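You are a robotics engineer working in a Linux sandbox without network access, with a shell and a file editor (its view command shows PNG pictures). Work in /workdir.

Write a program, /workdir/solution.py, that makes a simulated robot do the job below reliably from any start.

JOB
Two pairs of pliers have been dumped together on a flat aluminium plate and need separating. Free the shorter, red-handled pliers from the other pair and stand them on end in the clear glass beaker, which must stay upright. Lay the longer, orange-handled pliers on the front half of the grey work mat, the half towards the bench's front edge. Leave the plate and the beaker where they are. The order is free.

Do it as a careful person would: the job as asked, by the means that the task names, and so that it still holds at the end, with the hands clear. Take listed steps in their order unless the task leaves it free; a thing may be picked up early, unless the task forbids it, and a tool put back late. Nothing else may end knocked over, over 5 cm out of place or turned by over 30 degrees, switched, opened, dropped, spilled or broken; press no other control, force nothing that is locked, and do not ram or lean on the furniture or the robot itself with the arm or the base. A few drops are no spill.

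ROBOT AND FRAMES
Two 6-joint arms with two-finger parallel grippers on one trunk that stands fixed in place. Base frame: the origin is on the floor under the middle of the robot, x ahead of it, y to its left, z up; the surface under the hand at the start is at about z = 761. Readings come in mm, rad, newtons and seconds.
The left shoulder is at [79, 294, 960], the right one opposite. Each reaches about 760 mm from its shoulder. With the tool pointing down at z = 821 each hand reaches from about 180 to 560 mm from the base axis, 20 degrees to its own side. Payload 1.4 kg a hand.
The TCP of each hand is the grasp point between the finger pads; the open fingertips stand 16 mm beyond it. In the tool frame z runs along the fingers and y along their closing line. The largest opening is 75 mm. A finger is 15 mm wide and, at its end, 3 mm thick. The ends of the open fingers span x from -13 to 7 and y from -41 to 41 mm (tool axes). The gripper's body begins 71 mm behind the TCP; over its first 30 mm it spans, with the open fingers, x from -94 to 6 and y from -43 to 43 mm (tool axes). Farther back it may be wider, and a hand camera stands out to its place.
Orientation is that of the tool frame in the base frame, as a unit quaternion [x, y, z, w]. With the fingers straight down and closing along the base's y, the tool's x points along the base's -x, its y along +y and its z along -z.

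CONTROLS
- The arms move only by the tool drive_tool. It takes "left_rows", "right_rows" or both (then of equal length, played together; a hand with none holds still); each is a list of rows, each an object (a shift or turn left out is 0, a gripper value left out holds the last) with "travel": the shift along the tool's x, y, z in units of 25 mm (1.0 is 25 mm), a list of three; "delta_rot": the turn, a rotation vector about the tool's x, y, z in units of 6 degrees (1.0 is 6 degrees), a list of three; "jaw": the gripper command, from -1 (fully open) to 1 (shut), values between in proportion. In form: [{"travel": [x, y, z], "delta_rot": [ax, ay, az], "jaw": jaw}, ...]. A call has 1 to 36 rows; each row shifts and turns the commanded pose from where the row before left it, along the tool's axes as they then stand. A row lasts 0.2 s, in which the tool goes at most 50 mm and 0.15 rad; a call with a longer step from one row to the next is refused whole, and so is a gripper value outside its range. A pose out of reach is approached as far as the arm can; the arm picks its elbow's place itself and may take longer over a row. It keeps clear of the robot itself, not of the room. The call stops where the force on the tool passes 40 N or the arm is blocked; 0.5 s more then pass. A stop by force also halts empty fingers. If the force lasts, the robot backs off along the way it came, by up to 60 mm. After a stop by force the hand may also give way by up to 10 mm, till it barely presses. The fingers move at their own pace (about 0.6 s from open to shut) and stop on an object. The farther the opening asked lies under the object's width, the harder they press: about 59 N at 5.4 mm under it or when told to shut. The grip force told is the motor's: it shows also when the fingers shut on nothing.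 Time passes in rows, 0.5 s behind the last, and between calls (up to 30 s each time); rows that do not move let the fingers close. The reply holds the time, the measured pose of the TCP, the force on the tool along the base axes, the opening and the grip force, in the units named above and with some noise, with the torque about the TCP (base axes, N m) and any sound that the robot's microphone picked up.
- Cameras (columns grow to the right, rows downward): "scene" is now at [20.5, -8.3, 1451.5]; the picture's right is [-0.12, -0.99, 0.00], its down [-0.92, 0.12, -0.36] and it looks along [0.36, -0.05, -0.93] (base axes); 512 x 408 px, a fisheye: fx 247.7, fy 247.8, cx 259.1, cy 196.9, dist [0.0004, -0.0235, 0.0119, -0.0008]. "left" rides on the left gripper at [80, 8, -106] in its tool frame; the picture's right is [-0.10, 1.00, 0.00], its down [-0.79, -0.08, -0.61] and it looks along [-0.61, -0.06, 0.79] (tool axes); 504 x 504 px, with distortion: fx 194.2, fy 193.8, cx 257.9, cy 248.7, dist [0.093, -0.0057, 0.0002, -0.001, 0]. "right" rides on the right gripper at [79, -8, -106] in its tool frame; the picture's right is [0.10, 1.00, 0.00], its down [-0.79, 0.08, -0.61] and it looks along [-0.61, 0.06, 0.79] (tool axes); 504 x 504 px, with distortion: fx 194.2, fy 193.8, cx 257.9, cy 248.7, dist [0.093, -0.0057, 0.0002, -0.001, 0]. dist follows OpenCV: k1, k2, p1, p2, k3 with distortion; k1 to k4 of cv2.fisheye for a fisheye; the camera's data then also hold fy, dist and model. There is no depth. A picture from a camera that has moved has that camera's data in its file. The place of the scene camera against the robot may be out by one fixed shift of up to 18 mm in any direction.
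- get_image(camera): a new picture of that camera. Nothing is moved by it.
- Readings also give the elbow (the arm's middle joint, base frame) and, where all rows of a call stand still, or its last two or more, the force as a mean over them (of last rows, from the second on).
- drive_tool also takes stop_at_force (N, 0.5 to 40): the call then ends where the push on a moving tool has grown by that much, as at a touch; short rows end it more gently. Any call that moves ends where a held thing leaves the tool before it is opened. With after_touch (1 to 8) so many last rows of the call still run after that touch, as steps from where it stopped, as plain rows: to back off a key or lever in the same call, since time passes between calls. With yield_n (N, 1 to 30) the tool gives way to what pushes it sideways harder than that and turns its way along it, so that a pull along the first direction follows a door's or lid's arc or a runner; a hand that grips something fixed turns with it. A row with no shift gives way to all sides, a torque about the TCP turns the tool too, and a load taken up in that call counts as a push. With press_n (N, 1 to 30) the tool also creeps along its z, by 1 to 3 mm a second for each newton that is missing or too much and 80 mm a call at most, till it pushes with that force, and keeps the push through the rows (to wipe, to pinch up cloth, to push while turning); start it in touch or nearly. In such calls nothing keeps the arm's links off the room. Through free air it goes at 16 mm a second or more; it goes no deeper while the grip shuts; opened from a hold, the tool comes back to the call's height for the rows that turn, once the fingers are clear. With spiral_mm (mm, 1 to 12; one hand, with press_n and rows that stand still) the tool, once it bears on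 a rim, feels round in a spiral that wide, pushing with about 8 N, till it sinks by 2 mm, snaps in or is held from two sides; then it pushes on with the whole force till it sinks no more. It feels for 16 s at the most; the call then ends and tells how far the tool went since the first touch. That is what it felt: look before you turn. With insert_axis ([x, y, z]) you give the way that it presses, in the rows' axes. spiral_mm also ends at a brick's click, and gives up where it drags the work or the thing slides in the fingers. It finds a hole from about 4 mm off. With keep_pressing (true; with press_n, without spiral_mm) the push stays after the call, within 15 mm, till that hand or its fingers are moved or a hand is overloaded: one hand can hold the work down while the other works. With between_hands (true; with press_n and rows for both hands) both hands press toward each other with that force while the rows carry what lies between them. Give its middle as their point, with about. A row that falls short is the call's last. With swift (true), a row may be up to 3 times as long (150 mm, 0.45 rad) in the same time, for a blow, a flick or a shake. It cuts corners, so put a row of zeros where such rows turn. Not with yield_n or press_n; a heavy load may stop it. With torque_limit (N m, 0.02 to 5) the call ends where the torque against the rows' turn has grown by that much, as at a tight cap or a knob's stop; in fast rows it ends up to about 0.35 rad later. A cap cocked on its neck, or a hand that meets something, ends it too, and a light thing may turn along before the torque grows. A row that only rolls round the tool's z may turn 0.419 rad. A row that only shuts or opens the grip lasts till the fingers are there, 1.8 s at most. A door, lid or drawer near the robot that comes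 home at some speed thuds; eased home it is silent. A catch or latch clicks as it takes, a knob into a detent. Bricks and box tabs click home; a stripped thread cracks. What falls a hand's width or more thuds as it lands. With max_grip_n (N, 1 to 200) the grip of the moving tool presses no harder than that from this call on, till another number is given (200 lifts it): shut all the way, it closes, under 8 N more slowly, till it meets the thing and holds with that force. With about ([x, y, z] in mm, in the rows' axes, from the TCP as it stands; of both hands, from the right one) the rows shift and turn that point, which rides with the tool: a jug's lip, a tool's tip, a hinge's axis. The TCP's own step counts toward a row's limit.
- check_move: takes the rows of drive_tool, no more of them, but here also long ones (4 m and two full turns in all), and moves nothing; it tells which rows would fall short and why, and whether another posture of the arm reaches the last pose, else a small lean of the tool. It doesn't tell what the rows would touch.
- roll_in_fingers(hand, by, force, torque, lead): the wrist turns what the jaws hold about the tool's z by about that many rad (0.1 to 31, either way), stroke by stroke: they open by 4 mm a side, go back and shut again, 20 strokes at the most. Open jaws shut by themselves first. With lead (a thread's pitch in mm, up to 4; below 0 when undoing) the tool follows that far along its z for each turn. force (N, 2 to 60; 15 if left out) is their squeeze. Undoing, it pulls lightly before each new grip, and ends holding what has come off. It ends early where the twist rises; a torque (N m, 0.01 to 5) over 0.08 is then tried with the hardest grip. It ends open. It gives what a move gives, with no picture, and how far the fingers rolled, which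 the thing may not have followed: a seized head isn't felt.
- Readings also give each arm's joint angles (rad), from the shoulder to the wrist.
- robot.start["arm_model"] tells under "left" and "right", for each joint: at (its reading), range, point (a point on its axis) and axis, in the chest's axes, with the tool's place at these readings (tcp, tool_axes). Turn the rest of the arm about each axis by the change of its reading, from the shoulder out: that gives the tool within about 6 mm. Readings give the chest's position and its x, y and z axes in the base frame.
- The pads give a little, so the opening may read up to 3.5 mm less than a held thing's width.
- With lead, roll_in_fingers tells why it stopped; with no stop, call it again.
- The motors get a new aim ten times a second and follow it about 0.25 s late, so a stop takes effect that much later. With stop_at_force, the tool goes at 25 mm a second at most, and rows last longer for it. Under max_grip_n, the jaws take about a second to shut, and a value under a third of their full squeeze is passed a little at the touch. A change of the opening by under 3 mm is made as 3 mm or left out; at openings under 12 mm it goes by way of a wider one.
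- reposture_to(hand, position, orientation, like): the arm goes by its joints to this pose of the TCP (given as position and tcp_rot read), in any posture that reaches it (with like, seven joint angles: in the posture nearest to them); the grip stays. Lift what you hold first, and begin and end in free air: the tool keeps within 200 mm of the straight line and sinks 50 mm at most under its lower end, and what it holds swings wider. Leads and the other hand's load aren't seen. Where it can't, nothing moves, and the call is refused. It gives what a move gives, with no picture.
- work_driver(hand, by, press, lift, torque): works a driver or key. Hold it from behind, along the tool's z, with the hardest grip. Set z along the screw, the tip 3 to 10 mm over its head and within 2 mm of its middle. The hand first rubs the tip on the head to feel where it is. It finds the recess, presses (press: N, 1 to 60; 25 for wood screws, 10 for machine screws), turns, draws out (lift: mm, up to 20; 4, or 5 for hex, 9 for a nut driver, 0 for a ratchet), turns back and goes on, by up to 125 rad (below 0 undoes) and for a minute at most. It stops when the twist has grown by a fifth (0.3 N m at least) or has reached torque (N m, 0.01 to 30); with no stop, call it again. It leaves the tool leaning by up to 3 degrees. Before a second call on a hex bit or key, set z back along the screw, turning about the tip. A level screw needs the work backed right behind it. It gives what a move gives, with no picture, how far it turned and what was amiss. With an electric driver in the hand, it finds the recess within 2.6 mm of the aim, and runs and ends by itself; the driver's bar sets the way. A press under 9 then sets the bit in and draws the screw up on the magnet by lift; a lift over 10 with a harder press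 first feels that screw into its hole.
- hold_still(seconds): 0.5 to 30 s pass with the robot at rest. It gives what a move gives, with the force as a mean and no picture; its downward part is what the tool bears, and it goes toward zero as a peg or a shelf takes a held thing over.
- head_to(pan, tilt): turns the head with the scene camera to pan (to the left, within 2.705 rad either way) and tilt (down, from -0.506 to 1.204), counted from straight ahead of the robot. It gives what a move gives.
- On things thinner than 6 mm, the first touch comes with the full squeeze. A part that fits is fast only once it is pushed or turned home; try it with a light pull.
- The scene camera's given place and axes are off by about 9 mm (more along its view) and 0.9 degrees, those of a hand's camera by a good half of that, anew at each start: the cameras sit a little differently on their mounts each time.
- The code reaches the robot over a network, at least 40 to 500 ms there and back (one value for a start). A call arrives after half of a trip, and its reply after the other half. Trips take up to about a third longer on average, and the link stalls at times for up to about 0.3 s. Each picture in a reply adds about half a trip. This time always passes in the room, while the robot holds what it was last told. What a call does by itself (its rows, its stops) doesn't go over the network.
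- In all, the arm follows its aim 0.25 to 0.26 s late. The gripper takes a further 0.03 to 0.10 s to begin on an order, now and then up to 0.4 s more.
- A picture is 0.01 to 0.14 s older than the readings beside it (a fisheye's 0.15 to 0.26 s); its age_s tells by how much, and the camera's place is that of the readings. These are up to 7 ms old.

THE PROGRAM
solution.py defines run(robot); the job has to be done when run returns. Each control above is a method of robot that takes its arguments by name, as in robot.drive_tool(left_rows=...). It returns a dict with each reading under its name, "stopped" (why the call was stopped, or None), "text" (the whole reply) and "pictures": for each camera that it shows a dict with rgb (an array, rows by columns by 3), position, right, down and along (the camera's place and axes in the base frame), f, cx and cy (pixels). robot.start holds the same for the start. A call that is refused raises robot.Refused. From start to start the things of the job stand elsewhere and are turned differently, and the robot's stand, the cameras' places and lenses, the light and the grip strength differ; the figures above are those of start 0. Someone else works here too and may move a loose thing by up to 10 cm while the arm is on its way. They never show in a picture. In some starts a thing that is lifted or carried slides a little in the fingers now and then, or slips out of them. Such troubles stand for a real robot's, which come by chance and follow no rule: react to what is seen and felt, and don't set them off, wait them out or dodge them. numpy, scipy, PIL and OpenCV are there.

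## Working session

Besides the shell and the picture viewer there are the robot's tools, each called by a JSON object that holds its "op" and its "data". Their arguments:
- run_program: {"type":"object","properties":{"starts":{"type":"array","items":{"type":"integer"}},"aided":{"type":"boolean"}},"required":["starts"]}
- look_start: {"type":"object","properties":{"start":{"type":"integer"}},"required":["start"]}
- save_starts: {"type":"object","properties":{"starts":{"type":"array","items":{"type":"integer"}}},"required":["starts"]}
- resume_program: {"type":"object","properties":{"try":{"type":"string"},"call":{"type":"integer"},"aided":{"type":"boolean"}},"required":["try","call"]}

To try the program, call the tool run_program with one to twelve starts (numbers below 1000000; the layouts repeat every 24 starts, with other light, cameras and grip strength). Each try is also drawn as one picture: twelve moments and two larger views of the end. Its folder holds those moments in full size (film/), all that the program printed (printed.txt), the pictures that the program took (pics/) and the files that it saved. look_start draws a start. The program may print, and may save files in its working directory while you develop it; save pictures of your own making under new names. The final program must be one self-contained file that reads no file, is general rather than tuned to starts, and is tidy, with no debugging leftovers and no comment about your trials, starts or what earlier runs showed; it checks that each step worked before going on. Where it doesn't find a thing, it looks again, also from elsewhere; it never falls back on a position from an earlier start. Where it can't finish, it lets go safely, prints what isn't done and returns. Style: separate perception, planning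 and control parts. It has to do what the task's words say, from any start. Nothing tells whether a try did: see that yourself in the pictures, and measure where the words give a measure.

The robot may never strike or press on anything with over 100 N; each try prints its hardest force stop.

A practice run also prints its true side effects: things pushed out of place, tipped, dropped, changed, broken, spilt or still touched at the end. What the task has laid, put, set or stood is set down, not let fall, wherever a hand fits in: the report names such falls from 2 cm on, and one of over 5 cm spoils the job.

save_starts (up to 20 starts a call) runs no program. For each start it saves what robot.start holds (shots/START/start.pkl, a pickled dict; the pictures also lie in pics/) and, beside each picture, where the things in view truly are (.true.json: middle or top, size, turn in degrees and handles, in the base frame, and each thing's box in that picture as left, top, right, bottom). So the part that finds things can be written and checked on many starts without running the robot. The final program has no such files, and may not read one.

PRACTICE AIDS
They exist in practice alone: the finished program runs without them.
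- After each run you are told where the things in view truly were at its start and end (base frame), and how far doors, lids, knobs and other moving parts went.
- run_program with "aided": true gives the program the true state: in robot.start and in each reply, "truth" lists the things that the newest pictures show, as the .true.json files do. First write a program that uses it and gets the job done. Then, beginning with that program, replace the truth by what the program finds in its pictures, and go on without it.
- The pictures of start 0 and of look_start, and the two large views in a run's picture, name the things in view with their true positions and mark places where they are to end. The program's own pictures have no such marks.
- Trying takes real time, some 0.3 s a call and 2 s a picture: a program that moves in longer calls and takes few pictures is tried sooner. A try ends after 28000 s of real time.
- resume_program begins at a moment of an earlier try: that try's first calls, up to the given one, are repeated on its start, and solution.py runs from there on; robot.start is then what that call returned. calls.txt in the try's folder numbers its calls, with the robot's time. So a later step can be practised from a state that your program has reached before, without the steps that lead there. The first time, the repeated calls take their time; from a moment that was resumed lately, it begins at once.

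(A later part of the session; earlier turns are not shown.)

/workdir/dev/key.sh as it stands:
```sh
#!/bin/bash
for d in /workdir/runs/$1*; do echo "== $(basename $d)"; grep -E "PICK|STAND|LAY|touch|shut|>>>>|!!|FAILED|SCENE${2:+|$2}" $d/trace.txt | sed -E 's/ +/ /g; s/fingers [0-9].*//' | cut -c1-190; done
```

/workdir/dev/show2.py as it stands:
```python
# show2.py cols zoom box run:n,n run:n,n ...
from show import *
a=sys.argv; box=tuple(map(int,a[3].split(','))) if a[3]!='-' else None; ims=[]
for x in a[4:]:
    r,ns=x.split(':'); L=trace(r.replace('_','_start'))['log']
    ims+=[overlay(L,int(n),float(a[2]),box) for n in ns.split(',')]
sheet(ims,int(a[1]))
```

{"op": "run_program", "data": {"starts": [31,55,72,73,74,75,76,77,78,79,80,81]}}

```text
start 31: the program ran to its end; ended at 241 s after 162 calls; force stops 0; side effects: none; picture: runs/039_start31/film.png
truly, at the start (base frame, mm): pliers middle [320.0, 35.0, 789.0], turned -91.0 degrees; beaker top [271.0, -194.0, 765.0], turned -42.0 degrees; water pump pliers middle [320.0, 29.0, 777.0], turned -90.0 degrees; grey work mat top [530.0, 165.0, 762.0], turned -90.0 degrees; big fan flashlight button middle [490.0, 188.0, 910.0], slid to -0.0 (shut 0.0, open 1.0); aluminium cooling plate middle [320.0, 30.0, 765.0], turned -90.0 degrees; lab beaker middle [270.0, -193.0, 808.0], turned -42.0 degrees; big fan flashlight middle [523.0, 178.0, 882.0], turned 73.0 degrees; big fan flashlight tail cap middle [524.0, 178.0, 772.0], turned 73.0 degrees; nail brush middle [460.0, -185.0, 778.0], turned -85.0 degrees; solder spool middle [491.0, -296.0, 782.0], turned -60.0 degrees; cotton swab middle [495.0, -95.0, 764.0], turned -10.0 degrees; cotton swab middle [542.0, -194.0, 763.0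], turned 4.0 degrees; led board middle [550.0, -85.0, 764.0], turned -90.0 degrees; cotton swab middle [546.0, -172.0, 763.0], turned -3.0 degrees; fine tweezers arm middle [584.0, -104.0, 765.0], turned to -0.0 degrees (shut 0.0, open 2.0)
truly, at the end (base frame, mm): pliers middle [284.0, -186.0, 850.0], turned -103.0 degrees; beaker top [271.0, -197.0, 765.0], turned -42.0 degrees; water pump pliers middle [485.0, 56.0, 770.0], turned -79.0 degrees; grey work mat top [530.0, 165.0, 762.0], turned -90.0 degrees; lab beaker middle [270.0, -196.0, 808.0], turned -42.0 degrees; battery cell middle [482.0, 506.0, 799.0], turned -90.0 degrees; battery pack middle [520.0, 425.0, 816.0], turned 60.0 degrees; cell rack middle [465.0, 540.0, 776.0], turned -90.0 degrees; solder spool middle [491.0, -296.0, 782.0], turned -60.0 degrees; battery cell middle [482.0, 574.0, 799.0], turned -20.0 degrees; big fan flashlight middle [523.0, 178.0, 882.0], turned 73.0 degrees; soldering iron cord middle [493.0, -500.0, 767.0]; soldering iron middle [594.0, -380.0, 807.0], turned 0.0 degrees; nail brush middle [460.0, -185.0, 778.0], turned -85.0 degrees; charger lid middle [588.0, 580.0, 871.0], turned to -0.0 degrees (shut 0.0, open 105.0); soldering iron stand middle [590.0, -380.0, 788.0], turned -90.0 degrees
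truly, parts that move: big fan flashlight button slides from 0 (shut) to 1 (open) mm: -0 at the start, -0 to -0 on the way, -0 at the end; fine tweezers arm turns from 0 (shut) to 2 (open) degrees: -0 at the start, -0 to -0 on the way, -0 at the end; charger go key slides from 0 (shut) to 2 (open) mm: -0 at the start, -0 to -0 on the way, -0 at the end; charger lid turns from 0 (shut) to 105 (open) degrees: -0 at the start, -0 to -0 on the way, -0 at the end; big fan flashlight cooling fan turns from 0 (shut) to 360 (open) degrees: -0 at the start, -0 to -0 on the way, -0 at the end
104 Setback: the orange pliers are not where they were.
T 241

start 55: the program ran to its end; ended at 223 s after 132 calls; force stops 0; side effects: none; picture: runs/039_start55/film.png
truly, at the start (base frame, mm): pliers middle [320.0, 35.0, 789.0], turned -91.0 degrees; beaker top [271.0, -194.0, 765.0], turned -42.0 degrees; water pump pliers middle [320.0, 29.0, 777.0], turned -90.0 degrees; grey work mat top [530.0, 165.0, 762.0], turned -90.0 degrees; big fan flashlight button middle [490.0, 188.0, 910.0], slid to -0.0 (shut 0.0, open 1.0); aluminium cooling plate middle [320.0, 30.0, 765.0], turned -90.0 degrees; big fan flashlight middle [523.0, 178.0, 882.0], turned 73.0 degrees; lab beaker middle [270.0, -193.0, 808.0], turned -42.0 degrees; big fan flashlight tail cap middle [524.0, 178.0, 772.0], turned 73.0 degrees; nail brush middle [460.0, -185.0, 778.0], turned -85.0 degrees; cotton swab middle [495.0, -95.0, 764.0], turned -10.0 degrees; solder spool middle [491.0, -296.0, 782.0], turned -60.0 degrees; battery pack middle [520.0, 425.0, 816.0], turned 60.0 degrees; led board middle [550.0, -85.0, 764.0], turned -90.0 degrees; cotton swab middle [546.0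, -172.0, 763.0], turned -3.0 degrees; cotton swab middle [542.0, -194.0, 763.0], turned 4.0 degrees
truly, at the end (base frame, mm): pliers middle [284.0, -189.0, 848.0], turned -127.0 degrees; beaker top [271.0, -196.0, 765.0], turned -42.0 degrees; water pump pliers middle [512.0, 50.0, 770.0], turned 111.0 degrees; grey work mat top [530.0, 165.0, 762.0], turned -90.0 degrees; lab beaker middle [270.0, -195.0, 808.0], turned -42.0 degrees; battery cell middle [482.0, 506.0, 799.0], turned -90.0 degrees; battery pack middle [520.0, 425.0, 816.0], turned 60.0 degrees; cell rack middle [465.0, 540.0, 776.0], turned -90.0 degrees; solder spool middle [491.0, -296.0, 782.0], turned -60.0 degrees; battery cell middle [482.0, 574.0, 799.0], turned -20.0 degrees; big fan flashlight middle [523.0, 178.0, 882.0], turned 73.0 degrees; soldering iron cord middle [493.0, -500.0, 767.0]; soldering iron middle [594.0, -380.0, 807.0], turned 0.0 degrees; nail brush middle [460.0, -185.0, 778.0], turned -85.0 degrees; charger lid middle [588.0, 580.0, 871.0], turned to -0.0 degrees (shut 0.0, open 105.0); alcohol bottle cap middle [475.0, -735.0, 894.0], turned -80.0 degrees
truly, parts that move: big fan flashlight button slides from 0 (shut) to 1 (open) mm: -0 at the start, -0 to -0 on the way, -0 at the end; charger go key slides from 0 (shut) to 2 (open) mm: -0 at the start, -0 to -0 on the way, -0 at the end; charger lid turns from 0 (shut) to 105 (open) degrees: -0 at the start, -0 to -0 on the way, -0 at the end; fine tweezers arm turns from 0 (shut) to 2 (open) degrees: -0 at the start, -0 to -0 on the way, -0 at the end; big fan flashlight cooling fan turns from 0 (shut) to 360 (open) degrees: -0 at the start, -0 to -0 on the way, -0 at the end
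35 Setback: the red pliers have slipped out of the fingers.
T 223

start 72: the program ran to its end; ended at 151 s after 112 calls; force stops 0; side effects: none; picture: runs/039_start72/film.png
truly, at the start (base frame, mm): pliers middle [320.0, 85.0, 789.0], turned -91.0 degrees; water pump pliers middle [320.0, 79.0, 777.0], turned -90.0 degrees; grey work mat top [530.0, 215.0, 762.0], turned -90.0 degrees; big fan flashlight button middle [490.0, 238.0, 910.0], slid to -0.0 (shut 0.0, open 1.0); lab beaker middle [350.0, -191.0, 808.0], turned -6.0 degrees; big fan flashlight middle [523.0, 228.0, 882.0], turned 73.0 degrees; aluminium cooling plate middle [320.0, 80.0, 765.0], turned -90.0 degrees; nail brush middle [460.0, -135.0, 778.0], turned -85.0 degrees; big fan flashlight tail cap middle [524.0, 228.0, 772.0], turned 73.0 degrees; cotton swab middle [495.0, -45.0, 764.0], turned -10.0 degrees; solder spool middle [491.0, -246.0, 782.0], turned -60.0 degrees; cotton swab middle [542.0, -144.0, 763.0], turned 4.0 degrees; cotton swab middle [546.0, -122.0, 763.0], turned -3.0 degrees; led board middle [550.0, -35.0, 764.0], turned -90.0 degrees; fine tweezers arm middle [584.0, -54.0, 765.0], turned to -0.0 degrees (shut 0.0, open 2.0); led board middle [590.0, -220.0, 762.0], turned -10.0 degrees
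truly, at the end (base frame, mm): pliers middle [359.0, -176.0, 851.0], turned -66.0 degrees; beaker top [353.0, -193.0, 765.0], turned -7.0 degrees; water pump pliers middle [482.0, 105.0, 770.0], turned -79.0 degrees; grey work mat top [530.0, 215.0, 762.0], turned -90.0 degrees; big fan flashlight middle [523.0, 228.0, 882.0], turned 73.0 degrees; lab beaker middle [351.0, -192.0, 808.0], turned -7.0 degrees; battery pack middle [520.0, 475.0, 816.0], turned 60.0 degrees; battery cell middle [482.0, 556.0, 799.0], turned -90.0 degrees; soldering iron cord middle [493.0, -450.0, 767.0]; alcohol bottle cap middle [475.0, -685.0, 894.0], turned -80.0 degrees; cell rack middle [465.0, 590.0, 776.0], turned -90.0 degrees; solder spool middle [491.0, -246.0, 782.0], turned -60.0 degrees; soldering iron middle [594.0, -330.0, 807.0], turned 0.0 degrees; alcohol bottle middle [475.0, -685.0, 830.0], turned -80.0 degrees; big fan flashlight tail cap middle [524.0, 228.0, 772.0], turned 73.0 degrees; solder station heat dial middle [579.0, -511.0, 795.0], turned to -120.0 degrees (shut -120.0, open 120.0)
truly, parts that move: big fan flashlight button slides from 0 (shut) to 1 (open) mm: -0 at the start, -0 to -0 on the way, -0 at the end; fine tweezers arm turns from 0 (shut) to 2 (open) degrees: -0 at the start, -0 to -0 on the way, -0 at the end; solder station heat dial turns from -120 (shut) to 120 (open) degrees: -120 at the start, -120 to -120 on the way, -120 at the end; charger go key slides from 0 (shut) to 2 (open) mm: -0 at the start, -0 to -0 on the way, -0 at the end; big fan flashlight cooling fan turns from 0 (shut) to 360 (open) degrees: -0 at the start, -0 to -0 on the way, -0 at the end
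T 151

start 73: the program ran to its end; ended at 168 s after 119 calls; force stops 0; side effects: none; picture: runs/039_start73/film.png
truly, at the start (base frame, mm): pliers middle [420.0, 35.0, 789.0], turned -91.0 degrees; water pump pliers middle [420.0, 29.0, 777.0], turned -90.0 degrees; grey work mat top [630.0, 165.0, 762.0], turned -90.0 degrees; lab beaker middle [321.0, -175.0, 808.0], turned 106.0 degrees; aluminium cooling plate middle [420.0, 30.0, 765.0], turned -90.0 degrees; big fan flashlight middle [623.0, 178.0, 882.0], turned 73.0 degrees; big fan flashlight tail cap middle [624.0, 178.0, 772.0], turned 73.0 degrees; nail brush middle [560.0, -185.0, 778.0], turned -85.0 degrees; battery pack middle [620.0, 425.0, 816.0], turned 60.0 degrees; cotton swab middle [595.0, -95.0, 764.0], turned -10.0 degrees; battery cell middle [582.0, 506.0, 799.0], turned -90.0 degrees; led board middle [650.0, -85.0, 764.0], turned -90.0 degrees; solder spool middle [591.0, -296.0, 782.0], turned -60.0 degrees
truly, at the end (base frame, mm): pliers middle [336.0, -167.0, 850.0], turned -105.0 degrees; beaker top [321.0, -175.0, 765.0], turned 106.0 degrees; water pump pliers middle [576.0, 44.0, 770.0], turned -88.0 degrees; grey work mat top [630.0, 165.0, 762.0], turned -90.0 degrees; lab beaker middle [322.0, -177.0, 808.0], turned 106.0 degrees; battery cell middle [582.0, 506.0, 799.0], turned -90.0 degrees; cell rack middle [565.0, 540.0, 776.0], turned -90.0 degrees; battery pack middle [620.0, 425.0, 816.0], turned 60.0 degrees; battery cell middle [582.0, 574.0, 799.0], turned -20.0 degrees; solder spool middle [591.0, -296.0, 782.0], turned -60.0 degrees; soldering iron cord middle [593.0, -500.0, 767.0]; big fan flashlight middle [623.0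, 178.0, 882.0], turned 73.0 degrees
truly, parts that move: fine tweezers arm turns from 0 (shut) to 2 (open) degrees: -0 at the start, -0 to -0 on the way, -0 at the end; big fan flashlight button slides from 0 (shut) to 1 (open) mm: -0 at the start, -0 to -0 on the way, -0 at the end; big fan flashlight cooling fan turns from 0 (shut) to 360 (open) degrees: -0 at the start, -0 to -0 on the way, -0 at the end
T 168

start 74: the program ran to its end; ended at 223 s after 136 calls; force stops 0; side effects: none; picture: runs/039_start74/film.png
truly, at the start (base frame, mm): pliers middle [320.0, 135.0, 789.0], turned -91.0 degrees; beaker top [383.0, -226.0, 765.0], turned 64.0 degrees; water pump pliers middle [320.0, 129.0, 777.0], turned -90.0 degrees; grey work mat top [530.0, 265.0, 762.0], turned -90.0 degrees; aluminium cooling plate middle [320.0, 130.0, 765.0], turned -90.0 degrees; lab beaker middle [382.0, -228.0, 808.0], turned 64.0 degrees; nail brush middle [460.0, -85.0, 778.0], turned -85.0 degrees; big fan flashlight button middle [490.0, 288.0, 910.0], slid to -0.0 (shut 0.0, open 1.0); big fan flashlight middle [523.0, 278.0, 882.0], turned 73.0 degrees; cotton swab middle [495.0, 5.0, 764.0], turned -10.0 degrees; solder spool middle [491.0, -196.0, 782.0], turned -60.0 degrees; cotton swab middle [542.0, -94.0, 763.0], turned 4.0 degrees; cotton swab middle [546.0, -72.0, 763.0], turned -3.0 degrees; led board middle [550.0, 15.0, 764.0], turned -90.0 degrees; big fan flashlight tail cap middle [524.0, 278.0, 772.0], turned 73.0 degrees; fine tweezers arm middle [584.0, -4.0, 765.0], turned to -0.0 degrees (shut 0.0, open 2.0)
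truly, at the end (base frame, mm): pliers middle [392.0, -217.0, 849.0], turned -111.0 degrees; beaker top [383.0, -226.0, 765.0], turned 64.0 degrees; water pump pliers middle [467.0, 162.0, 770.0], turned 93.0 degrees; grey work mat top [530.0, 265.0, 762.0], turned -90.0 degrees; big fan flashlight middle [523.0, 278.0, 882.0], turned 73.0 degrees; lab beaker middle [382.0, -228.0, 808.0], turned 64.0 degrees; alcohol bottle cap middle [475.0, -635.0, 894.0], turned -80.0 degrees; soldering iron cord middle [493.0, -400.0, 767.0]; battery pack middle [520.0, 525.0, 816.0], turned 60.0 degrees; alcohol bottle middle [475.0, -635.0, 830.0], turned -80.0 degrees; battery cell middle [482.0, 606.0, 799.0], turned -90.0 degrees; aluminium cooling plate middle [321.0, 130.0, 765.0], turned -90.0 degrees; cell rack middle [465.0, 640.0, 776.0], turned -90.0 degrees; big fan flashlight tail cap middle [524.0, 278.0, 772.0], turned 73.0 degrees; solder spool middle [491.0, -196.0, 782.0], turned -60.0 degrees; soldering iron middle [594.0, -280.0, 807.0], turned 0.0 degrees
truly, parts that move: big fan flashlight button slides from 0 (shut) to 1 (open) mm: -0 at the start, -0 to -0 on the way, -0 at the end; fine tweezers arm turns from 0 (shut) to 2 (open) degrees: -0 at the start, -0 to -0 on the way, -0 at the end; solder station heat dial turns from -120 (shut) to 120 (open) degrees: -120 at the start, -120 to -120 on the way, -120 at the end; big fan flashlight cooling fan turns from 0 (shut) to 360 (open) degrees: -0 at the start, -0 to -0 on the way, -0 at the end
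128 Setback: the orange pliers have slipped out of the fingers.
T 222

start 75: the program ran to its end; ended at 167 s after 114 calls; force stops 0; side effects: none; picture: runs/039_start75/film.png
truly, at the start (base frame, mm): pliers middle [320.0, 135.0, 789.0], turned -91.0 degrees; beaker top [315.0, -146.0, 765.0], turned 155.0 degrees; water pump pliers middle [320.0, 129.0, 777.0], turned -90.0 degrees; grey work mat top [530.0, 265.0, 762.0], turned -90.0 degrees; lab beaker middle [317.0, -147.0, 808.0], turned 155.0 degrees; aluminium cooling plate middle [320.0, 130.0, 765.0], turned -90.0 degrees; big fan flashlight button middle [490.0, 288.0, 910.0], slid to -0.0 (shut 0.0, open 1.0); big fan flashlight middle [523.0, 278.0, 882.0], turned 73.0 degrees; nail brush middle [460.0, -85.0, 778.0], turned -85.0 degrees; solder spool middle [491.0, -196.0, 782.0], turned -60.0 degrees; cotton swab middle [495.0, 5.0, 764.0], turned -10.0 degrees; big fan flashlight tail cap middle [524.0, 278.0, 772.0], turned 73.0 degrees; cotton swab middle [542.0, -94.0, 763.0], turned 4.0 degrees; cotton swab middle [546.0, -72.0, 763.0], turned -3.0 degrees; led board middle [550.0, 15.0, 764.0], turned -90.0 degrees; fine tweezers arm middle [584.0, -4.0, 765.0], turned to -0.0 degrees (shut 0.0, open 2.0)
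truly, at the end (base frame, mm): pliers middle [330.0, -142.0, 851.0], turned -91.0 degrees; beaker top [316.0, -150.0, 765.0], turned 155.0 degrees; water pump pliers middle [487.0, 171.0, 770.0], turned 97.0 degrees; grey work mat top [530.0, 265.0, 762.0], turned -90.0 degrees; big fan flashlight middle [523.0, 278.0, 882.0], turned 73.0 degrees; alcohol bottle cap middle [475.0, -635.0, 894.0], turned -80.0 degrees; lab beaker middle [318.0, -151.0, 808.0], turned 155.0 degrees; soldering iron cord middle [493.0, -400.0, 767.0]; battery pack middle [520.0, 525.0, 816.0], turned 60.0 degrees; alcohol bottle middle [475.0, -635.0, 830.0], turned -80.0 degrees; battery cell middle [482.0, 606.0, 799.0], turned -90.0 degrees; aluminium cooling plate middle [321.0, 130.0, 765.0], turned -90.0 degrees; big fan flashlight tail cap middle [524.0, 278.0, 772.0], turned 73.0 degrees; cell rack middle [465.0, 640.0, 776.0], turned -90.0 degrees; solder spool middle [491.0, -196.0, 782.0], turned -60.0 degrees; soldering iron middle [594.0, -280.0, 807.0], turned 0.0 degrees
truly, parts that move: big fan flashlight button slides from 0 (shut) to 1 (open) mm: -0 at the start, -0 to -0 on the way, -0 at the end; fine tweezers arm turns from 0 (shut) to 2 (open) degrees: -0 at the start, -0 to -0 on the way, -0 at the end; solder station heat dial turns from -120 (shut) to 120 (open) degrees: -120 at the start, -120 to -120 on the way, -120 at the end; big fan flashlight cooling fan turns from 0 (shut) to 360 (open) degrees: -0 at the start, -0 to -0 on the way, -0 at the end
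T 167

start 76: the program ran to its end; ended at 174 s after 110 calls; force stops 0; side effects: none; picture: runs/039_start76/film.png
truly, at the start (base frame, mm): pliers middle [370.0, 35.0, 789.0], turned -91.0 degrees; water pump pliers middle [370.0, 29.0, 777.0], turned -90.0 degrees; grey work mat top [580.0, 165.0, 762.0], turned -90.0 degrees; lab beaker middle [412.0, -256.0, 808.0], turned -101.0 degrees; aluminium cooling plate middle [370.0, 30.0, 765.0], turned -90.0 degrees; nail brush middle [510.0, -185.0, 778.0], turned -85.0 degrees; battery cell middle [532.0, 506.0, 799.0], turned -90.0 degrees; cotton swab middle [545.0, -95.0, 764.0], turned -10.0 degrees; cell rack middle [515.0, 540.0, 776.0], turned -90.0 degrees; battery pack middle [570.0, 425.0, 816.0], turned 60.0 degrees; battery cell middle [532.0, 574.0, 799.0], turned -20.0 degrees; solder spool middle [541.0, -296.0, 782.0], turned -60.0 degrees; big fan flashlight cooling fan middle [537.0, 189.0, 940.0], turned to -0.0 degrees (shut 0.0, open 360.0); cotton swab middle [596.0, -172.0, 763.0], turned -3.0 degrees; cotton swab middle [592.0, -194.0, 763.0], turned 4.0 degrees; led board middle [600.0, -85.0, 764.0], turned -90.0 degrees
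truly, at the end (base frame, mm): pliers middle [416.0, -244.0, 848.0], turned -79.0 degrees; beaker top [412.0, -258.0, 765.0], turned -101.0 degrees; water pump pliers middle [514.0, 293.0, 770.0], turned -92.0 degrees; grey work mat top [580.0, 165.0, 762.0], turned -90.0 degrees; lab beaker middle [412.0, -256.0, 808.0], turned -101.0 degrees; battery cell middle [532.0, 506.0, 799.0], turned -90.0 degrees; battery pack middle [570.0, 425.0, 816.0], turned 60.0 degrees; cell rack middle [515.0, 540.0, 776.0], turned -90.0 degrees; battery cell middle [532.0, 574.0, 799.0], turned -20.0 degrees; solder spool middle [541.0, -296.0, 782.0], turned -60.0 degrees; big fan flashlight middle [573.0, 178.0, 882.0], turned 73.0 degrees; soldering iron cord middle [543.0, -500.0, 767.0]; nail brush middle [510.0, -185.0, 778.0], turned -85.0 degrees; soldering iron middle [644.0, -380.0, 807.0], turned 0.0 degrees; alcohol bottle cap middle [525.0, -735.0, 894.0], turned -80.0 degrees; charger lid middle [638.0, 580.0, 871.0], turned to -0.0 degrees (shut 0.0, open 105.0)
truly, parts that move: big fan flashlight cooling fan turns from 0 (shut) to 360 (open) degrees: -0 at the start, -0 to -0 on the way, -0 at the end; charger lid turns from 0 (shut) to 105 (open) degrees: -0 at the start, -0 to -0 on the way, -0 at the end; fine tweezers arm turns from 0 (shut) to 2 (open) degrees: -0 at the start, -0 to -0 on the way, -0 at the end; big fan flashlight button slides from 0 (shut) to 1 (open) mm: -0 at the start, -0 to -0 on the way, -0 at the end
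T 174

start 77: the program ran to its end; ended at 166 s after 128 calls; force stops 0; side effects: none; picture: runs/039_start77/film.png
truly, at the start (base frame, mm): pliers middle [370.0, 85.0, 789.0], turned -91.0 degrees; beaker top [338.0, -135.0, 765.0], turned 69.0 degrees; water pump pliers middle [370.0, 79.0, 777.0], turned -90.0 degrees; grey work mat top [580.0, 215.0, 762.0], turned -90.0 degrees; big fan flashlight button middle [540.0, 238.0, 910.0], slid to -0.0 (shut 0.0, open 1.0); lab beaker middle [337.0, -137.0, 808.0], turned 69.0 degrees; aluminium cooling plate middle [370.0, 80.0, 765.0], turned -90.0 degrees; big fan flashlight middle [573.0, 228.0, 882.0], turned 73.0 degrees; big fan flashlight tail cap middle [574.0, 228.0, 772.0], turned 73.0 degrees; nail brush middle [510.0, -135.0, 778.0], turned -85.0 degrees; solder spool middle [541.0, -246.0, 782.0], turned -60.0 degrees; cotton swab middle [545.0, -45.0, 764.0], turned -10.0 degrees; cotton swab middle [592.0, -144.0, 763.0], turned 4.0 degrees; cotton swab middle [596.0, -122.0, 763.0], turned -3.0 degrees; battery pack middle [570.0, 475.0, 816.0], turned 60.0 degrees; led board middle [600.0, -35.0, 764.0], turned -90.0 degrees
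truly, at the end (base frame, mm): pliers middle [353.0, -132.0, 850.0], turned 165.0 degrees; beaker top [338.0, -137.0, 765.0], turned 69.0 degrees; water pump pliers middle [530.0, 106.0, 770.0], turned -79.0 degrees; grey work mat top [580.0, 215.0, 762.0], turned -90.0 degrees; lab beaker middle [338.0, -139.0, 808.0], turned 69.0 degrees; big fan flashlight middle [573.0, 228.0, 882.0], turned 73.0 degrees; battery pack middle [570.0, 475.0, 816.0], turned 60.0 degrees; battery cell middle [532.0, 556.0, 799.0], turned -90.0 degrees; soldering iron cord middle [543.0, -450.0, 767.0]; cell rack middle [515.0, 590.0, 776.0], turned -90.0 degrees; solder spool middle [541.0, -246.0, 782.0], turned -60.0 degrees; battery cell middle [532.0, 624.0, 799.0], turned -20.0 degrees; soldering iron middle [644.0, -330.0, 807.0], turned 0.0 degrees; aluminium cooling plate middle [371.0, 80.0, 765.0], turned -90.0 degrees; alcohol bottle middle [525.0, -685.0, 830.0], turned -80.0 degrees; nail brush middle [510.0, -135.0, 778.0], turned -85.0 degrees
truly, parts that move: big fan flashlight button slides from 0 (shut) to 1 (open) mm: -0 at the start, -0 to -0 on the way, -0 at the end; fine tweezers arm turns from 0 (shut) to 2 (open) degrees: -0 at the start, -0 to -0 on the way, -0 at the end; big fan flashlight cooling fan turns from 0 (shut) to 360 (open) degrees: -0 at the start, -0 to -0 on the way, -0 at the end
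T 166

start 78: the program ran to its end; ended at 238 s after 175 calls; force stops 0; side effects: none; picture: runs/039_start78/film.png
truly, at the start (base frame, mm): pliers middle [370.0, 85.0, 789.0], turned -91.0 degrees; water pump pliers middle [370.0, 79.0, 777.0], turned -90.0 degrees; grey work mat top [580.0, 215.0, 762.0], turned -90.0 degrees; lab beaker middle [294.0, -126.0, 808.0], turned -137.0 degrees; big fan flashlight button middle [540.0, 238.0, 910.0], slid to -0.0 (shut 0.0, open 1.0); aluminium cooling plate middle [370.0, 80.0, 765.0], turned -90.0 degrees; big fan flashlight middle [573.0, 228.0, 882.0], turned 73.0 degrees; big fan flashlight tail cap middle [574.0, 228.0, 772.0], turned 73.0 degrees; nail brush middle [510.0, -135.0, 778.0], turned -85.0 degrees; cotton swab middle [545.0, -45.0, 764.0], turned -10.0 degrees; battery pack middle [570.0, 475.0, 816.0], turned 60.0 degrees; led board middle [600.0, -35.0, 764.0], turned -90.0 degrees; solder spool middle [541.0, -246.0, 782.0], turned -60.0 degrees; cotton swab middle [596.0, -122.0, 763.0], turned -3.0 degrees; cotton swab middle [592.0, -144.0, 763.0], turned 4.0 degrees; solder spool middle [723.0, 109.0, 783.0], turned -113.0 degrees
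truly, at the end (base frame, mm): pliers middle [307.0, -131.0, 849.0], turned -134.0 degrees; water pump pliers middle [519.0, 162.0, 770.0], turned 92.0 degrees; grey work mat top [580.0, 215.0, 762.0], turned -90.0 degrees; lab beaker middle [294.0, -126.0, 808.0], turned -137.0 degrees; big fan flashlight middle [573.0, 228.0, 882.0], turned 73.0 degrees; battery pack middle [570.0, 475.0, 816.0], turned 60.0 degrees; battery cell middle [532.0, 556.0, 799.0], turned -90.0 degrees; soldering iron cord middle [543.0, -450.0, 767.0]; alcohol bottle cap middle [525.0, -685.0, 894.0], turned -80.0 degrees; cell rack middle [515.0, 590.0, 776.0], turned -90.0 degrees; solder spool middle [541.0, -246.0, 782.0], turned -60.0 degrees; battery cell middle [532.0, 624.0, 799.0], turned -20.0 degrees; alcohol bottle middle [525.0, -685.0, 830.0], turned -80.0 degrees; soldering iron middle [644.0, -330.0, 807.0], turned 0.0 degrees; aluminium cooling plate middle [377.0, 76.0, 765.0], turned -91.0 degrees
truly, parts that move: big fan flashlight button slides from 0 (shut) to 1 (open) mm: -0 at the start, -0 to -0 on the way, -0 at the end; fine tweezers arm turns from 0 (shut) to 2 (open) degrees: -0 at the start, -0 to -0 on the way, -0 at the end; big fan flashlight cooling fan turns from 0 (shut) to 360 (open) degrees: -0 at the start, -0 to -0 on the way, -0 at the end
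115 Setback: the orange pliers have slipped out of the fingers.
165 Setback: the orange pliers have slipped out of the fingers.
T 237

start 79: the program ran to its end; ended at 165 s after 114 calls; force stops 0; side effects: none; picture: runs/039_start79/film.png
truly, at the start (base frame, mm): pliers middle [320.0, 35.0, 789.0], turned -91.0 degrees; beaker top [271.0, -194.0, 765.0], turned -42.0 degrees; water pump pliers middle [320.0, 29.0, 777.0], turned -90.0 degrees; grey work mat top [530.0, 165.0, 762.0], turned -90.0 degrees; big fan flashlight cooling fan middle [487.0, 189.0, 940.0], turned to -0.0 degrees (shut 0.0, open 360.0); big fan flashlight button middle [490.0, 188.0, 910.0], slid to -0.0 (shut 0.0, open 1.0); lab beaker middle [270.0, -193.0, 808.0], turned -42.0 degrees; big fan flashlight middle [523.0, 178.0, 882.0], turned 73.0 degrees; aluminium cooling plate middle [320.0, 30.0, 765.0], turned -90.0 degrees; nail brush middle [460.0, -185.0, 778.0], turned -85.0 degrees; big fan flashlight tail cap middle [524.0, 178.0, 772.0], turned 73.0 degrees; solder spool middle [491.0, -296.0, 782.0], turned -60.0 degrees; cotton swab middle [495.0, -95.0, 764.0], turned -10.0 degrees; cotton swab middle [542.0, -194.0, 763.0], turned 4.0 degrees; cotton swab middle [546.0, -172.0, 763.0], turned -3.0 degrees; led board middle [550.0, -85.0, 764.0], turned -90.0 degrees
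truly, at the end (base frame, mm): pliers middle [282.0, -186.0, 849.0], turned -154.0 degrees; beaker top [271.0, -196.0, 765.0], turned -42.0 degrees; water pump pliers middle [500.0, 54.0, 770.0], turned 108.0 degrees; grey work mat top [530.0, 165.0, 762.0], turned -90.0 degrees; lab beaker middle [270.0, -194.0, 808.0], turned -42.0 degrees; battery cell middle [482.0, 506.0, 799.0], turned -90.0 degrees; battery pack middle [520.0, 425.0, 816.0], turned 60.0 degrees; cell rack middle [465.0, 540.0, 776.0], turned -90.0 degrees; solder spool middle [491.0, -296.0, 782.0], turned -60.0 degrees; battery cell middle [482.0, 574.0, 799.0], turned -20.0 degrees; big fan flashlight middle [523.0, 178.0, 882.0], turned 73.0 degrees; soldering iron cord middle [493.0, -500.0, 767.0]; soldering iron middle [594.0, -380.0, 807.0], turned 0.0 degrees; nail brush middle [460.0, -185.0, 778.0], turned -85.0 degrees; charger lid middle [588.0, 580.0, 871.0], turned to -0.0 degrees (shut 0.0, open 105.0); alcohol bottle cap middle [475.0, -735.0, 894.0], turned -80.0 degrees
truly, parts that move: big fan flashlight cooling fan turns from 0 (shut) to 360 (open) degrees: -0 at the start, -0 to -0 on the way, -0 at the end; big fan flashlight button slides from 0 (shut) to 1 (open) mm: -0 at the start, -0 to -0 on the way, -0 at the end; fine tweezers arm turns from 0 (shut) to 2 (open) degrees: -0 at the start, -0 to -0 on the way, -0 at the end; charger lid turns from 0 (shut) to 105 (open) degrees: -0 at the start, -0 to -0 on the way, -0 at the end
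T 165

start 80: the program ran to its end; ended at 207 s after 157 calls; force stops 0; side effects: none; picture: runs/039_start80/film.png
truly, at the start (base frame, mm): pliers middle [370.0, 35.0, 789.0], turned -91.0 degrees; beaker top [381.0, -206.0, 765.0], turned 113.0 degrees; water pump pliers middle [370.0, 29.0, 777.0], turned -90.0 degrees; grey work mat top [580.0, 165.0, 762.0], turned -90.0 degrees; lab beaker middle [382.0, -208.0, 808.0], turned 113.0 degrees; aluminium cooling plate middle [370.0, 30.0, 765.0], turned -90.0 degrees; nail brush middle [510.0, -185.0, 778.0], turned -85.0 degrees; big fan flashlight middle [573.0, 178.0, 882.0], turned 73.0 degrees; solder spool middle [541.0, -296.0, 782.0], turned -60.0 degrees; cotton swab middle [545.0, -95.0, 764.0], turned -10.0 degrees; cotton swab middle [592.0, -194.0, 763.0], turned 4.0 degrees; cotton swab middle [596.0, -172.0, 763.0], turned -3.0 degrees; big fan flashlight tail cap middle [574.0, 178.0, 772.0], turned 73.0 degrees; led board middle [600.0, -85.0, 764.0], turned -90.0 degrees; fine tweezers arm middle [634.0, -104.0, 765.0], turned to -0.0 degrees (shut 0.0, open 2.0); led board middle [640.0, -270.0, 762.0], turned -10.0 degrees
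truly, at the end (base frame, mm): pliers middle [387.0, -191.0, 850.0], turned -71.0 degrees; beaker top [381.0, -207.0, 765.0], turned 113.0 degrees; water pump pliers middle [527.0, 56.0, 770.0], turned -82.0 degrees; grey work mat top [580.0, 165.0, 762.0], turned -90.0 degrees; lab beaker middle [382.0, -209.0, 808.0], turned 113.0 degrees; battery cell middle [532.0, 506.0, 799.0], turned -90.0 degrees; battery pack middle [570.0, 425.0, 816.0], turned 60.0 degrees; cell rack middle [515.0, 540.0, 776.0], turned -90.0 degrees; solder spool middle [541.0, -296.0, 782.0], turned -60.0 degrees; battery cell middle [532.0, 574.0, 799.0], turned -20.0 degrees; big fan flashlight middle [573.0, 178.0, 882.0], turned 73.0 degrees; soldering iron cord middle [543.0, -500.0, 767.0]; nail brush middle [510.0, -185.0, 778.0], turned -85.0 degrees; soldering iron middle [644.0, -380.0, 807.0], turned 0.0 degrees; charger lid middle [638.0, 580.0, 871.0], turned to -0.0 degrees (shut 0.0, open 105.0)
truly, parts that move: fine tweezers arm turns from 0 (shut) to 2 (open) degrees: -0 at the start, -0 to -0 on the way, -0 at the end; charger go key slides from 0 (shut) to 2 (open) mm: -0 at the start, -0 to -0 on the way, -0 at the end; charger lid turns from 0 (shut) to 105 (open) degrees: -0 at the start, -0 to -0 on the way, -0 at the end; big fan flashlight button slides from 0 (shut) to 1 (open) mm: -0 at the start, -0 to -0 on the way, -0 at the end; big fan flashlight cooling fan turns from 0 (shut) to 360 (open) degrees: -0 at the start, -0 to -0 on the way, -0 at the end
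33 Setback: the left arm was stopped: stopped in row 7 (left hand): the held thing left the tool; the commanded pose is now the measured one.
38 Setback: the red pliers have slipped out of the fingers.
65 Setback: the red pliers have slipped out of the fingers.
T 207

start 81: the program ran to its end; ended at 418 s after 241 calls; force stops 0; side effects: none; picture: runs/039_start81/film.png
truly, at the start (base frame, mm): pliers middle [370.0, 135.0, 789.0], turned -91.0 degrees; beaker top [305.0, -120.0, 765.0], turned -64.0 degrees; water pump pliers middle [370.0, 129.0, 777.0], turned -90.0 degrees; grey work mat top [580.0, 265.0, 762.0], turned -90.0 degrees; lab beaker middle [304.0, -118.0, 808.0], turned -64.0 degrees; aluminium cooling plate middle [370.0, 130.0, 765.0], turned -90.0 degrees; big fan flashlight middle [573.0, 278.0, 882.0], turned 73.0 degrees; big fan flashlight tail cap middle [574.0, 278.0, 772.0], turned 73.0 degrees; nail brush middle [510.0, -85.0, 778.0], turned -85.0 degrees; cotton swab middle [545.0, 5.0, 764.0], turned -10.0 degrees; solder spool middle [541.0, -196.0, 782.0], turned -60.0 degrees; cotton swab middle [592.0, -94.0, 763.0], turned 4.0 degrees; cotton swab middle [596.0, -72.0, 763.0], turned -3.0 degrees; battery pack middle [570.0, 525.0, 816.0], turned 60.0 degrees; led board middle [600.0, 15.0, 764.0], turned -90.0 degrees; fine tweezers arm middle [634.0, -4.0, 765.0], turned to -0.0 degrees (shut 0.0, open 2.0)
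truly, at the end (base frame, mm): pliers middle [319.0, -124.0, 851.0], turned -144.0 degrees; beaker top [305.0, -120.0, 765.0], turned -64.0 degrees; water pump pliers middle [525.0, 159.0, 770.0], turned 97.0 degrees; grey work mat top [580.0, 265.0, 762.0], turned -90.0 degrees; big fan flashlight middle [573.0, 278.0, 882.0], turned 73.0 degrees; lab beaker middle [304.0, -119.0, 808.0], turned -64.0 degrees; alcohol bottle cap middle [525.0, -635.0, 894.0], turned -80.0 degrees; soldering iron cord middle [543.0, -400.0, 767.0]; battery pack middle [570.0, 525.0, 816.0], turned 60.0 degrees; aluminium cooling plate middle [371.0, 129.0, 765.0], turned -90.0 degrees; battery cell middle [532.0, 606.0, 799.0], turned -90.0 degrees; alcohol bottle middle [525.0, -635.0, 830.0], turned -80.0 degrees; big fan flashlight tail cap middle [574.0, 278.0, 772.0], turned 73.0 degrees; solder spool middle [541.0, -196.0, 782.0], turned -60.0 degrees; cell rack middle [515.0, 640.0, 776.0], turned -90.0 degrees; soldering iron middle [644.0, -280.0, 807.0], turned 0.0 degrees
truly, parts that move: fine tweezers arm turns from 0 (shut) to 2 (open) degrees: -0 at the start, -0 to -0 on the way, -0 at the end; solder station heat dial turns from -120 (shut) to 120 (open) degrees: -120 at the start, -120 to -120 on the way, -120 at the end; big fan flashlight button slides from 0 (shut) to 1 (open) mm: -0 at the start, -0 to -0 on the way, -0 at the end; big fan flashlight cooling fan turns from 0 (shut) to 360 (open) degrees: -0 at the start, -0 to -0 on the way, -0 at the end
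46 Setback: the red pliers have slipped out of the fingers.
169 Setback: the orange pliers are not where they were.
266 Setback: the orange pliers have slipped out of the fingers.
312 Setback: the orange pliers have slipped out of the fingers.
T 417
```

```bash
cd /workdir; for s in 31 55 79 80 81; do echo == $s; grep -E " shut |#[4-9] (near|held)|>>>>" runs/039_start$s/trace.txt | head -9 | cut -c1-170 | sed -E 's/ +/ /g'; done; bash dev/key.sh 039_start78 | tail -22
```

```text
== 31
 16.0 #4 near 94/94 [325.8 90. 787.7] [-91.7 -2.2 4.9] splay 0.1
 16.0 #4 near 38/36 [317.8 89.3 775.4] [-89.9 -1. -0.2] splay 0.1
 19.9 #5 near 94/94 [325.6 89.9 790.3] [-91.7 -3.5 7.5] splay -0.0
 24.2 #6 near 93/94 [325.5 90.4 790.3] [-92. -5.4 6.5] splay 0.0
 29.2 #7 near 83/82 [325.2 90.6 789.9] [-92. -5.4 8.4] splay -0.0
 34.2 shut 54.0 fingers 4 [-8.5 0. 2.1]
 38.2 #8 held 64/68 change [5.8 0.5 0.5] [ 2.5 1.8 -3.7] grip at [-7.3 -1.1 11.8] splay 0.1
 38.2 #8 held FAILED 4/17 change [12.5 0.5 3.6] [ 0.4 -39.7 -2.8] grip at [ 1.8 -6. 27.3] splay 0.1
 50.5 #9 held 66/68 change [-0.1 -0. -0.1] [ 0.3 0.2 -0.3] grip at [-7.2 -1.1 11.9] splay 0.2
== 55
 17.4 #4 near 94/94 [324.6 82.9 789.2] [-91.1 -2.1 4.8] splay 0.1
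 17.4 #4 near 39/37 [316.2 82.8 776.1] [-89.6 -1.3 -0.6] splay 0.1
 20.6 #5 near 94/94 [324.6 82.6 791. ] [-91.3 -2.8 8.2] splay 0.0
 23.8 #6 near 94/94 [324.3 83.4 790. ] [-91.8 -5.4 6.8] splay 0.1
 27.1 #7 near 85/81 [324.4 83.7 789.8] [-91.9 -5.7 7.3] splay 0.1
 30.7 shut 54.6 fingers 4 [ 2.2 -2.3 2. ]
 35.0 >>>> Setback: the red pliers have slipped out of the fingers.
 53.1 #9 near 94/94 [315.3 89.1 790.1] [-91.9 -1.7 -3.5] splay 0.0
 53.1 #9 near FAILED 23/18 [320.3 81.4 776.3] [-92.1 -0.4 0.3] splay 0.3
== 79
 16.1 #4 near 94/94 [326.4 67.9 789.5] [-91.3 -2. 5.8] splay 0.1
 16.1 #4 near 39/38 [317.9 68.5 775.2] [-89.8 -1.5 -0.7] splay 0.1
 21.8 #5 near 94/94 [326.2 68.4 790.2] [-91.5 -3.9 6.8] splay 0.0
 24.4 #6 near 93/94 [326.3 68.8 790.5] [-91.7 -4.4 8.9] splay 0.0
 27.0 #7 near 92/89 [326.2 68.7 789.7] [-91.9 -5. 7.9] splay 0.1
 30.8 shut 53.8 fingers 4 [ 1.1 4.6 -2. ]
 34.8 #8 held 62/70 change [ 6.5 -0.3 2.1] [ 0.7 4.6 -5.3] grip at [-8.9 -0.6 9.5] splay -0.1
 34.8 #8 held FAILED 3/18 change [9.6 2.8 1.6] [ 1.2 -40.7 -3.3] grip at [ 6.6 -8.2 25.6] splay 0.1
 47.0 #9 held 63/69 change [-0.1 0.1 0. ] [ 0.2 0.1 -0.3] grip at [-8.9 -0.7 9.5] splay -0.1
== 80
 15.7 #4 near 94/94 [382.4 74.1 788.6] [-91.7 -2. 5.3] splay 0.1
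 15.7 #4 near 37/36 [374.1 74.1 776.1] [-89.9 -1.2 -0.4] splay 0.0
 19.1 #5 near 94/94 [382.8 74.1 790.5] [-91.7 -2.7 8.6] splay 0.0
 23.9 #6 near 94/94 [382.8 74.4 790.5] [-92. -3.4 8.2] splay 0.0
 26.9 #7 near 93/93 [382.3 74.8 790.6] [-92.1 -4.9 8. ] splay -0.1
 30.4 shut 53.6 fingers 4 [ 1.6 -0.6 -3.9]
 32.7 >>>> Setback: the left arm was stopped: stopped in row 7 (left hand): the held thing left the tool; the commanded pose is now the measured one.
 37.5 >>>> Setback: the red pliers have slipped out of the fingers.
 48.4 #9 near 94/94 [372.4 80.8 790.3] [-93. -1.2 -5.8] splay 0.1
== 81
 17.5 #4 near 83/83 [399.8 170.1 788.2] [-91.7 -1.2 5.1] splay 0.0
 17.5 #4 near FAILED 22/20 [391.7 170.2 775.9] [-89.8 -2.1 -0.3] splay 0.0
 23.4 #5 near 89/94 [400.7 169.7 789.5] [-91.9 -1.8 8.6] splay 0.1
 29.2 #6 near 91/94 [400.3 169.5 790.2] [-92. -2.9 8.9] splay 0.0
 36.2 #7 near 93/94 [400.2 170.1 790.3] [-92.1 -3.3 9.4] splay -0.0
 41.4 shut 52.7 fingers 4 [-1.9 -8.5 3.9]
 46.1 >>>> Setback: the red pliers have slipped out of the fingers.
 60.7 #9 near 94/94 [396.1 179.1 789.5] [-95. -1.7 -1.7] splay 0.1
 60.7 #9 near FAILED 21/19 [398.9 169.3 775.6] [-91.7 -0.7 1. ] splay 0.3
 83.2 #15 SCENE plate [350.8 87.7] rim [ 275.4 -119.5] stands True {'orange': [349, 128, 776, -89, 1, 94]}
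 83.2 PICK orange ['handles', 'finish'] ('0.75', 'left', 30, 1, 12, 0.0, 75)
 92.8 PICK orange ['handles', 'finish'] ('0.71', 'left', 50, 1, 24, 0.0, 74)
111.4 touch True F 1.7 tips z 768.2 lag [ 2.8 -5.5 8. ]
112.8 shut 53.0 
115.1 !! drive_tool stopped in row 7 (left hand): the held thing left the tool; the commanded pose is now the measured one | []
115.1 >>>> Setback: the orange pliers have slipped out of the fingers.
121.0 #20 SCENE plate [350.6 87.9] rim [ 275.4 -119.5] stands True {'orange': [341, 134, 776, -89, 0, 94]}
121.0 PICK orange ['handles', 'finish'] ('0.71', 'left', 50, 1, 24, 0.0, 74)
131.5 PICK orange ['handles', 'finish'] ('0.70', 'left', 50, 1, 24, 0.0, 74)
160.2 touch True F 3.9 tips z 770.6 lag [ 0.6 -3.3 10. ]
161.5 shut 52.1 
165.4 !! drive_tool stopped in row 5 (left hand): the held thing left the tool; the commanded pose is now the measured one | []
165.4 >>>> Setback: the orange pliers have slipped out of the fingers.
171.0 #25 SCENE plate [358. 84.2] rim [ 275.4 -119.5] stands True {'orange': [373, 135, 776, -90, 0, 94]}
171.0 PICK orange ['handles', 'finish'] ('0.83', 'left', 30, 1, 12, 0.0, 74)
182.6 PICK orange ['handles', 'finish'] ('0.83', 'left', 30, 1, 12, 0.0, 75)
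197.9 touch True F 6.3 tips z 769.3 lag [ 1.8 -2. 11.9]
199.3 shut 55.2 
203.1 LAY 0.83 (array([494.8, 168.8, 775.7]), array([ 92., 0., -15.]))
223.9 touch True F -0.1 lowest z 774.4 ypr [ 92.4 -0.3 -15.8] lag [-4.8 -3.3 -2.5]
237.3 #35 SCENE plate [358.2 84. ] rim [ 275.4 -119.5] stands True {'orange': [502, 132, 769, 92, 0, 94]}
```

```bash
cd /workdir && awk '$1>=92 && $1<=171' runs/039_start78/trace.txt | cut -c1-170 | sed -E 's/ +/ /g'; awk '$1>=128 && $1<=168 {print}' <(awk '{print $2, $1, $4}' runs/039_start78/calls.txt) | tr '\n' ';'; cd dev; python show2.py 4 0.9 - 039_78:21,22,23,24
```

```text
 92.8 sweep left [368.8 91.1 890.3] lag [2.5 1.4 3.3] 0.6deg
 92.8 #16 tie d [-1.1 0.1 -0. ] offset [-18.2 9.9 0.1] twist [-0.4 -1.5 1.6]
 92.8 #16 near 90/94 [348. 127.1 775.3] [-89. -0.1 0.2] splay 1.3
 92.8 PICK orange ['handles', 'finish'] ('0.71', 'left', 50, 1, 24, 0.0, 74)
 95.5 move to [348.7 81.4 829.3] left [ 1.1 -1.7 -0.4] 0.4deg lag [ 1.6 -0.8 3. ]
 95.5 #17 tie d [-0.4 -0.2 -0.8] offset [-18.6 9.7 -0.8] twist [-0.2 -1.2 1.6]
 95.5 #17 near 75/87 [347.7 127.2 775.2] [-88.8 -0.7 -0.1] splay 1.3
 99.9 move to [348.6 81.6 806.8] left [-1.2 0.2 -1.4] 0.4deg lag [-2.1 1.1 -5.1]
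 99.9 #18 tie d [ 0.9 1. -1.1] offset [-17.7 10.7 -1.8] twist [-0.8 -0.6 1.7]
 99.9 #18 near 63/78 [348.4 127.9 776.8] [-89.2 -0.3 0.1] splay 1.2
104.1 move to [349. 82.2 797. ] left [-3.6 1.7 -4.2] 0.6deg lag [-3.2 0.9 -6. ]
104.1 #19 tie d [-0.2 -0.1 0.4] offset [-17.9 10.6 -1.4] twist [-0.6 -0.8 1.7]
104.1 #19 near 56/70 [348.4 127.9 776.8] [-89.2 -0.2 0.1] splay 1.3
107.5 move to [349. 82.2 793. ] left [-0.6 -0.1 -0.4] 0.4deg lag [ 2. -2.3 2.7]
111.4 touch True F 1.7 tips z 768.2 lag [ 2.8 -5.5 8. ]
112.8 shut 53.0 fingers 5 [ 5. -5.1 -11.3]
115.1 !! drive_tool stopped in row 7 (left hand): the held thing left the tool; the commanded pose is now the measured one | []
115.1 >>>> Setback: the orange pliers have slipped out of the fingers.
119.9 sweep left [ 257.8 410.1 1032.5] lag [ 1.5 -0.7 -2.3] 0.8deg
121.0 standing 89
121.0 #20 SCENE plate [350.6 87.9] rim [ 275.4 -119.5] stands True {'orange': [341, 134, 776, -89, 0, 94]}
121.0 PICK orange ['handles', 'finish'] ('0.71', 'left', 50, 1, 24, 0.0, 74)
131.5 sweep left [362.3 80.2 892.8] lag [1.5 1.8 3.9] 0.7deg
131.5 #21 tie d [-0.8 0.1 -1.1] offset [-19. 10. -1.] twist [-0.1 -1.6 1.5]
131.5 #21 near 83/94 [340.4 132.8 775.9] [-88.5 -0. 0.1] splay 0.1
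131.5 PICK orange ['handles', 'finish'] ('0.70', 'left', 50, 1, 24, 0.0, 74)
134.8 move to [341.6 87.1 829.9] left [ 0.1 -0.3 -1.8] 0.5deg lag [ 2.9 -0.7 2.5]
134.8 #22 tie d [-5.7 3.8 0.4] offset [-24.8 13.9 -0.6] twist [ 0.1 -1.5 1.1]
134.8 #22 near 75/76 [366.2 121.9 776.5] [-79.2 -0.4 0.1] splay 0.1
141.9 move to [374.8 77. 807.9] left [ 0.7 -0.1 0.4] 10.5deg lag [ 0.6 -0.5 2.3]
141.9 #23 tie d [ 0.1 0.8 -1.1] offset [-24.7 14.6 -1.7] twist [-0.6 -1. 1.1]
141.9 #23 near 59/72 [366.2 122.4 776.5] [-78.9 -0. 0.1] splay 0.1
149.1 move to [375.1 77.5 796.5] left [ 0.1 1. -1.2] 11.3deg lag [-0.8 1.9 -2.5]
149.1 #24 tie d [-0.1 0.1 -0.3] offset [-24.8 14.7 -2. ] twist [-0.6 -1. 1.2]
149.1 #24 near 61/68 [366.3 122.3 776.6] [-79.1 -0.2 0.1] splay 0.1
156.2 move to [375. 77.4 792.8] left [-2.5 0.8 -1.2] 11.3deg lag [-1.1 0.5 1.4]
160.2 touch True F 3.9 tips z 770.6 lag [ 0.6 -3.3 10. ]
161.5 shut 52.1 fingers 5 [ 5. -5.1 -11.3]
165.4 !! drive_tool stopped in row 5 (left hand): the held thing left the tool; the commanded pose is now the measured one | []
165.4 >>>> Setback: the orange pliers have slipped out of the fingers.
169.9 sweep left [ 258. 410.1 1032. ] lag [ 1.7 -0.7 -2.8] 0.6deg
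171.0 standing 93
171.0 #25 SCENE plate [358. 84.2] rim [ 275.4 -119.5] stands True {'orange': [373, 135, 776, -90, 0, 94]}
171.0 PICK orange ['handles', 'finish'] ('0.83', 'left', 30, 1, 12, 0.0, 74)
131.5 94 drive_tool;131.6 95 get_image;134.1 96 drive_tool;134.8 97 drive_tool;134.9 98 get_image;136.5 99 drive_tool;137.7 100 drive_tool;139.1 101 drive_tool;140.5 102 drive_tool;141.9 103 drive_tool;141.9 104 get_image;143.5 105 drive_tool;144.9 106 drive_tool;146.3 107 drive_tool;147.7 108 drive_tool;149.1 109 drive_tool;149.1 110 get_image;150.7 111 drive_tool;152.0 112 drive_tool;153.4 113 drive_tool;154.8 114 drive_tool;156.2 115 drive_tool;157.0 116 drive_tool;157.8 117 drive_tool;158.6 118 drive_tool;159.4 119 drive_tool;160.2 120 drive_tool;161.5 121 drive_tool;163.6 122 drive_tool;165.4 123 drive_tool;
```

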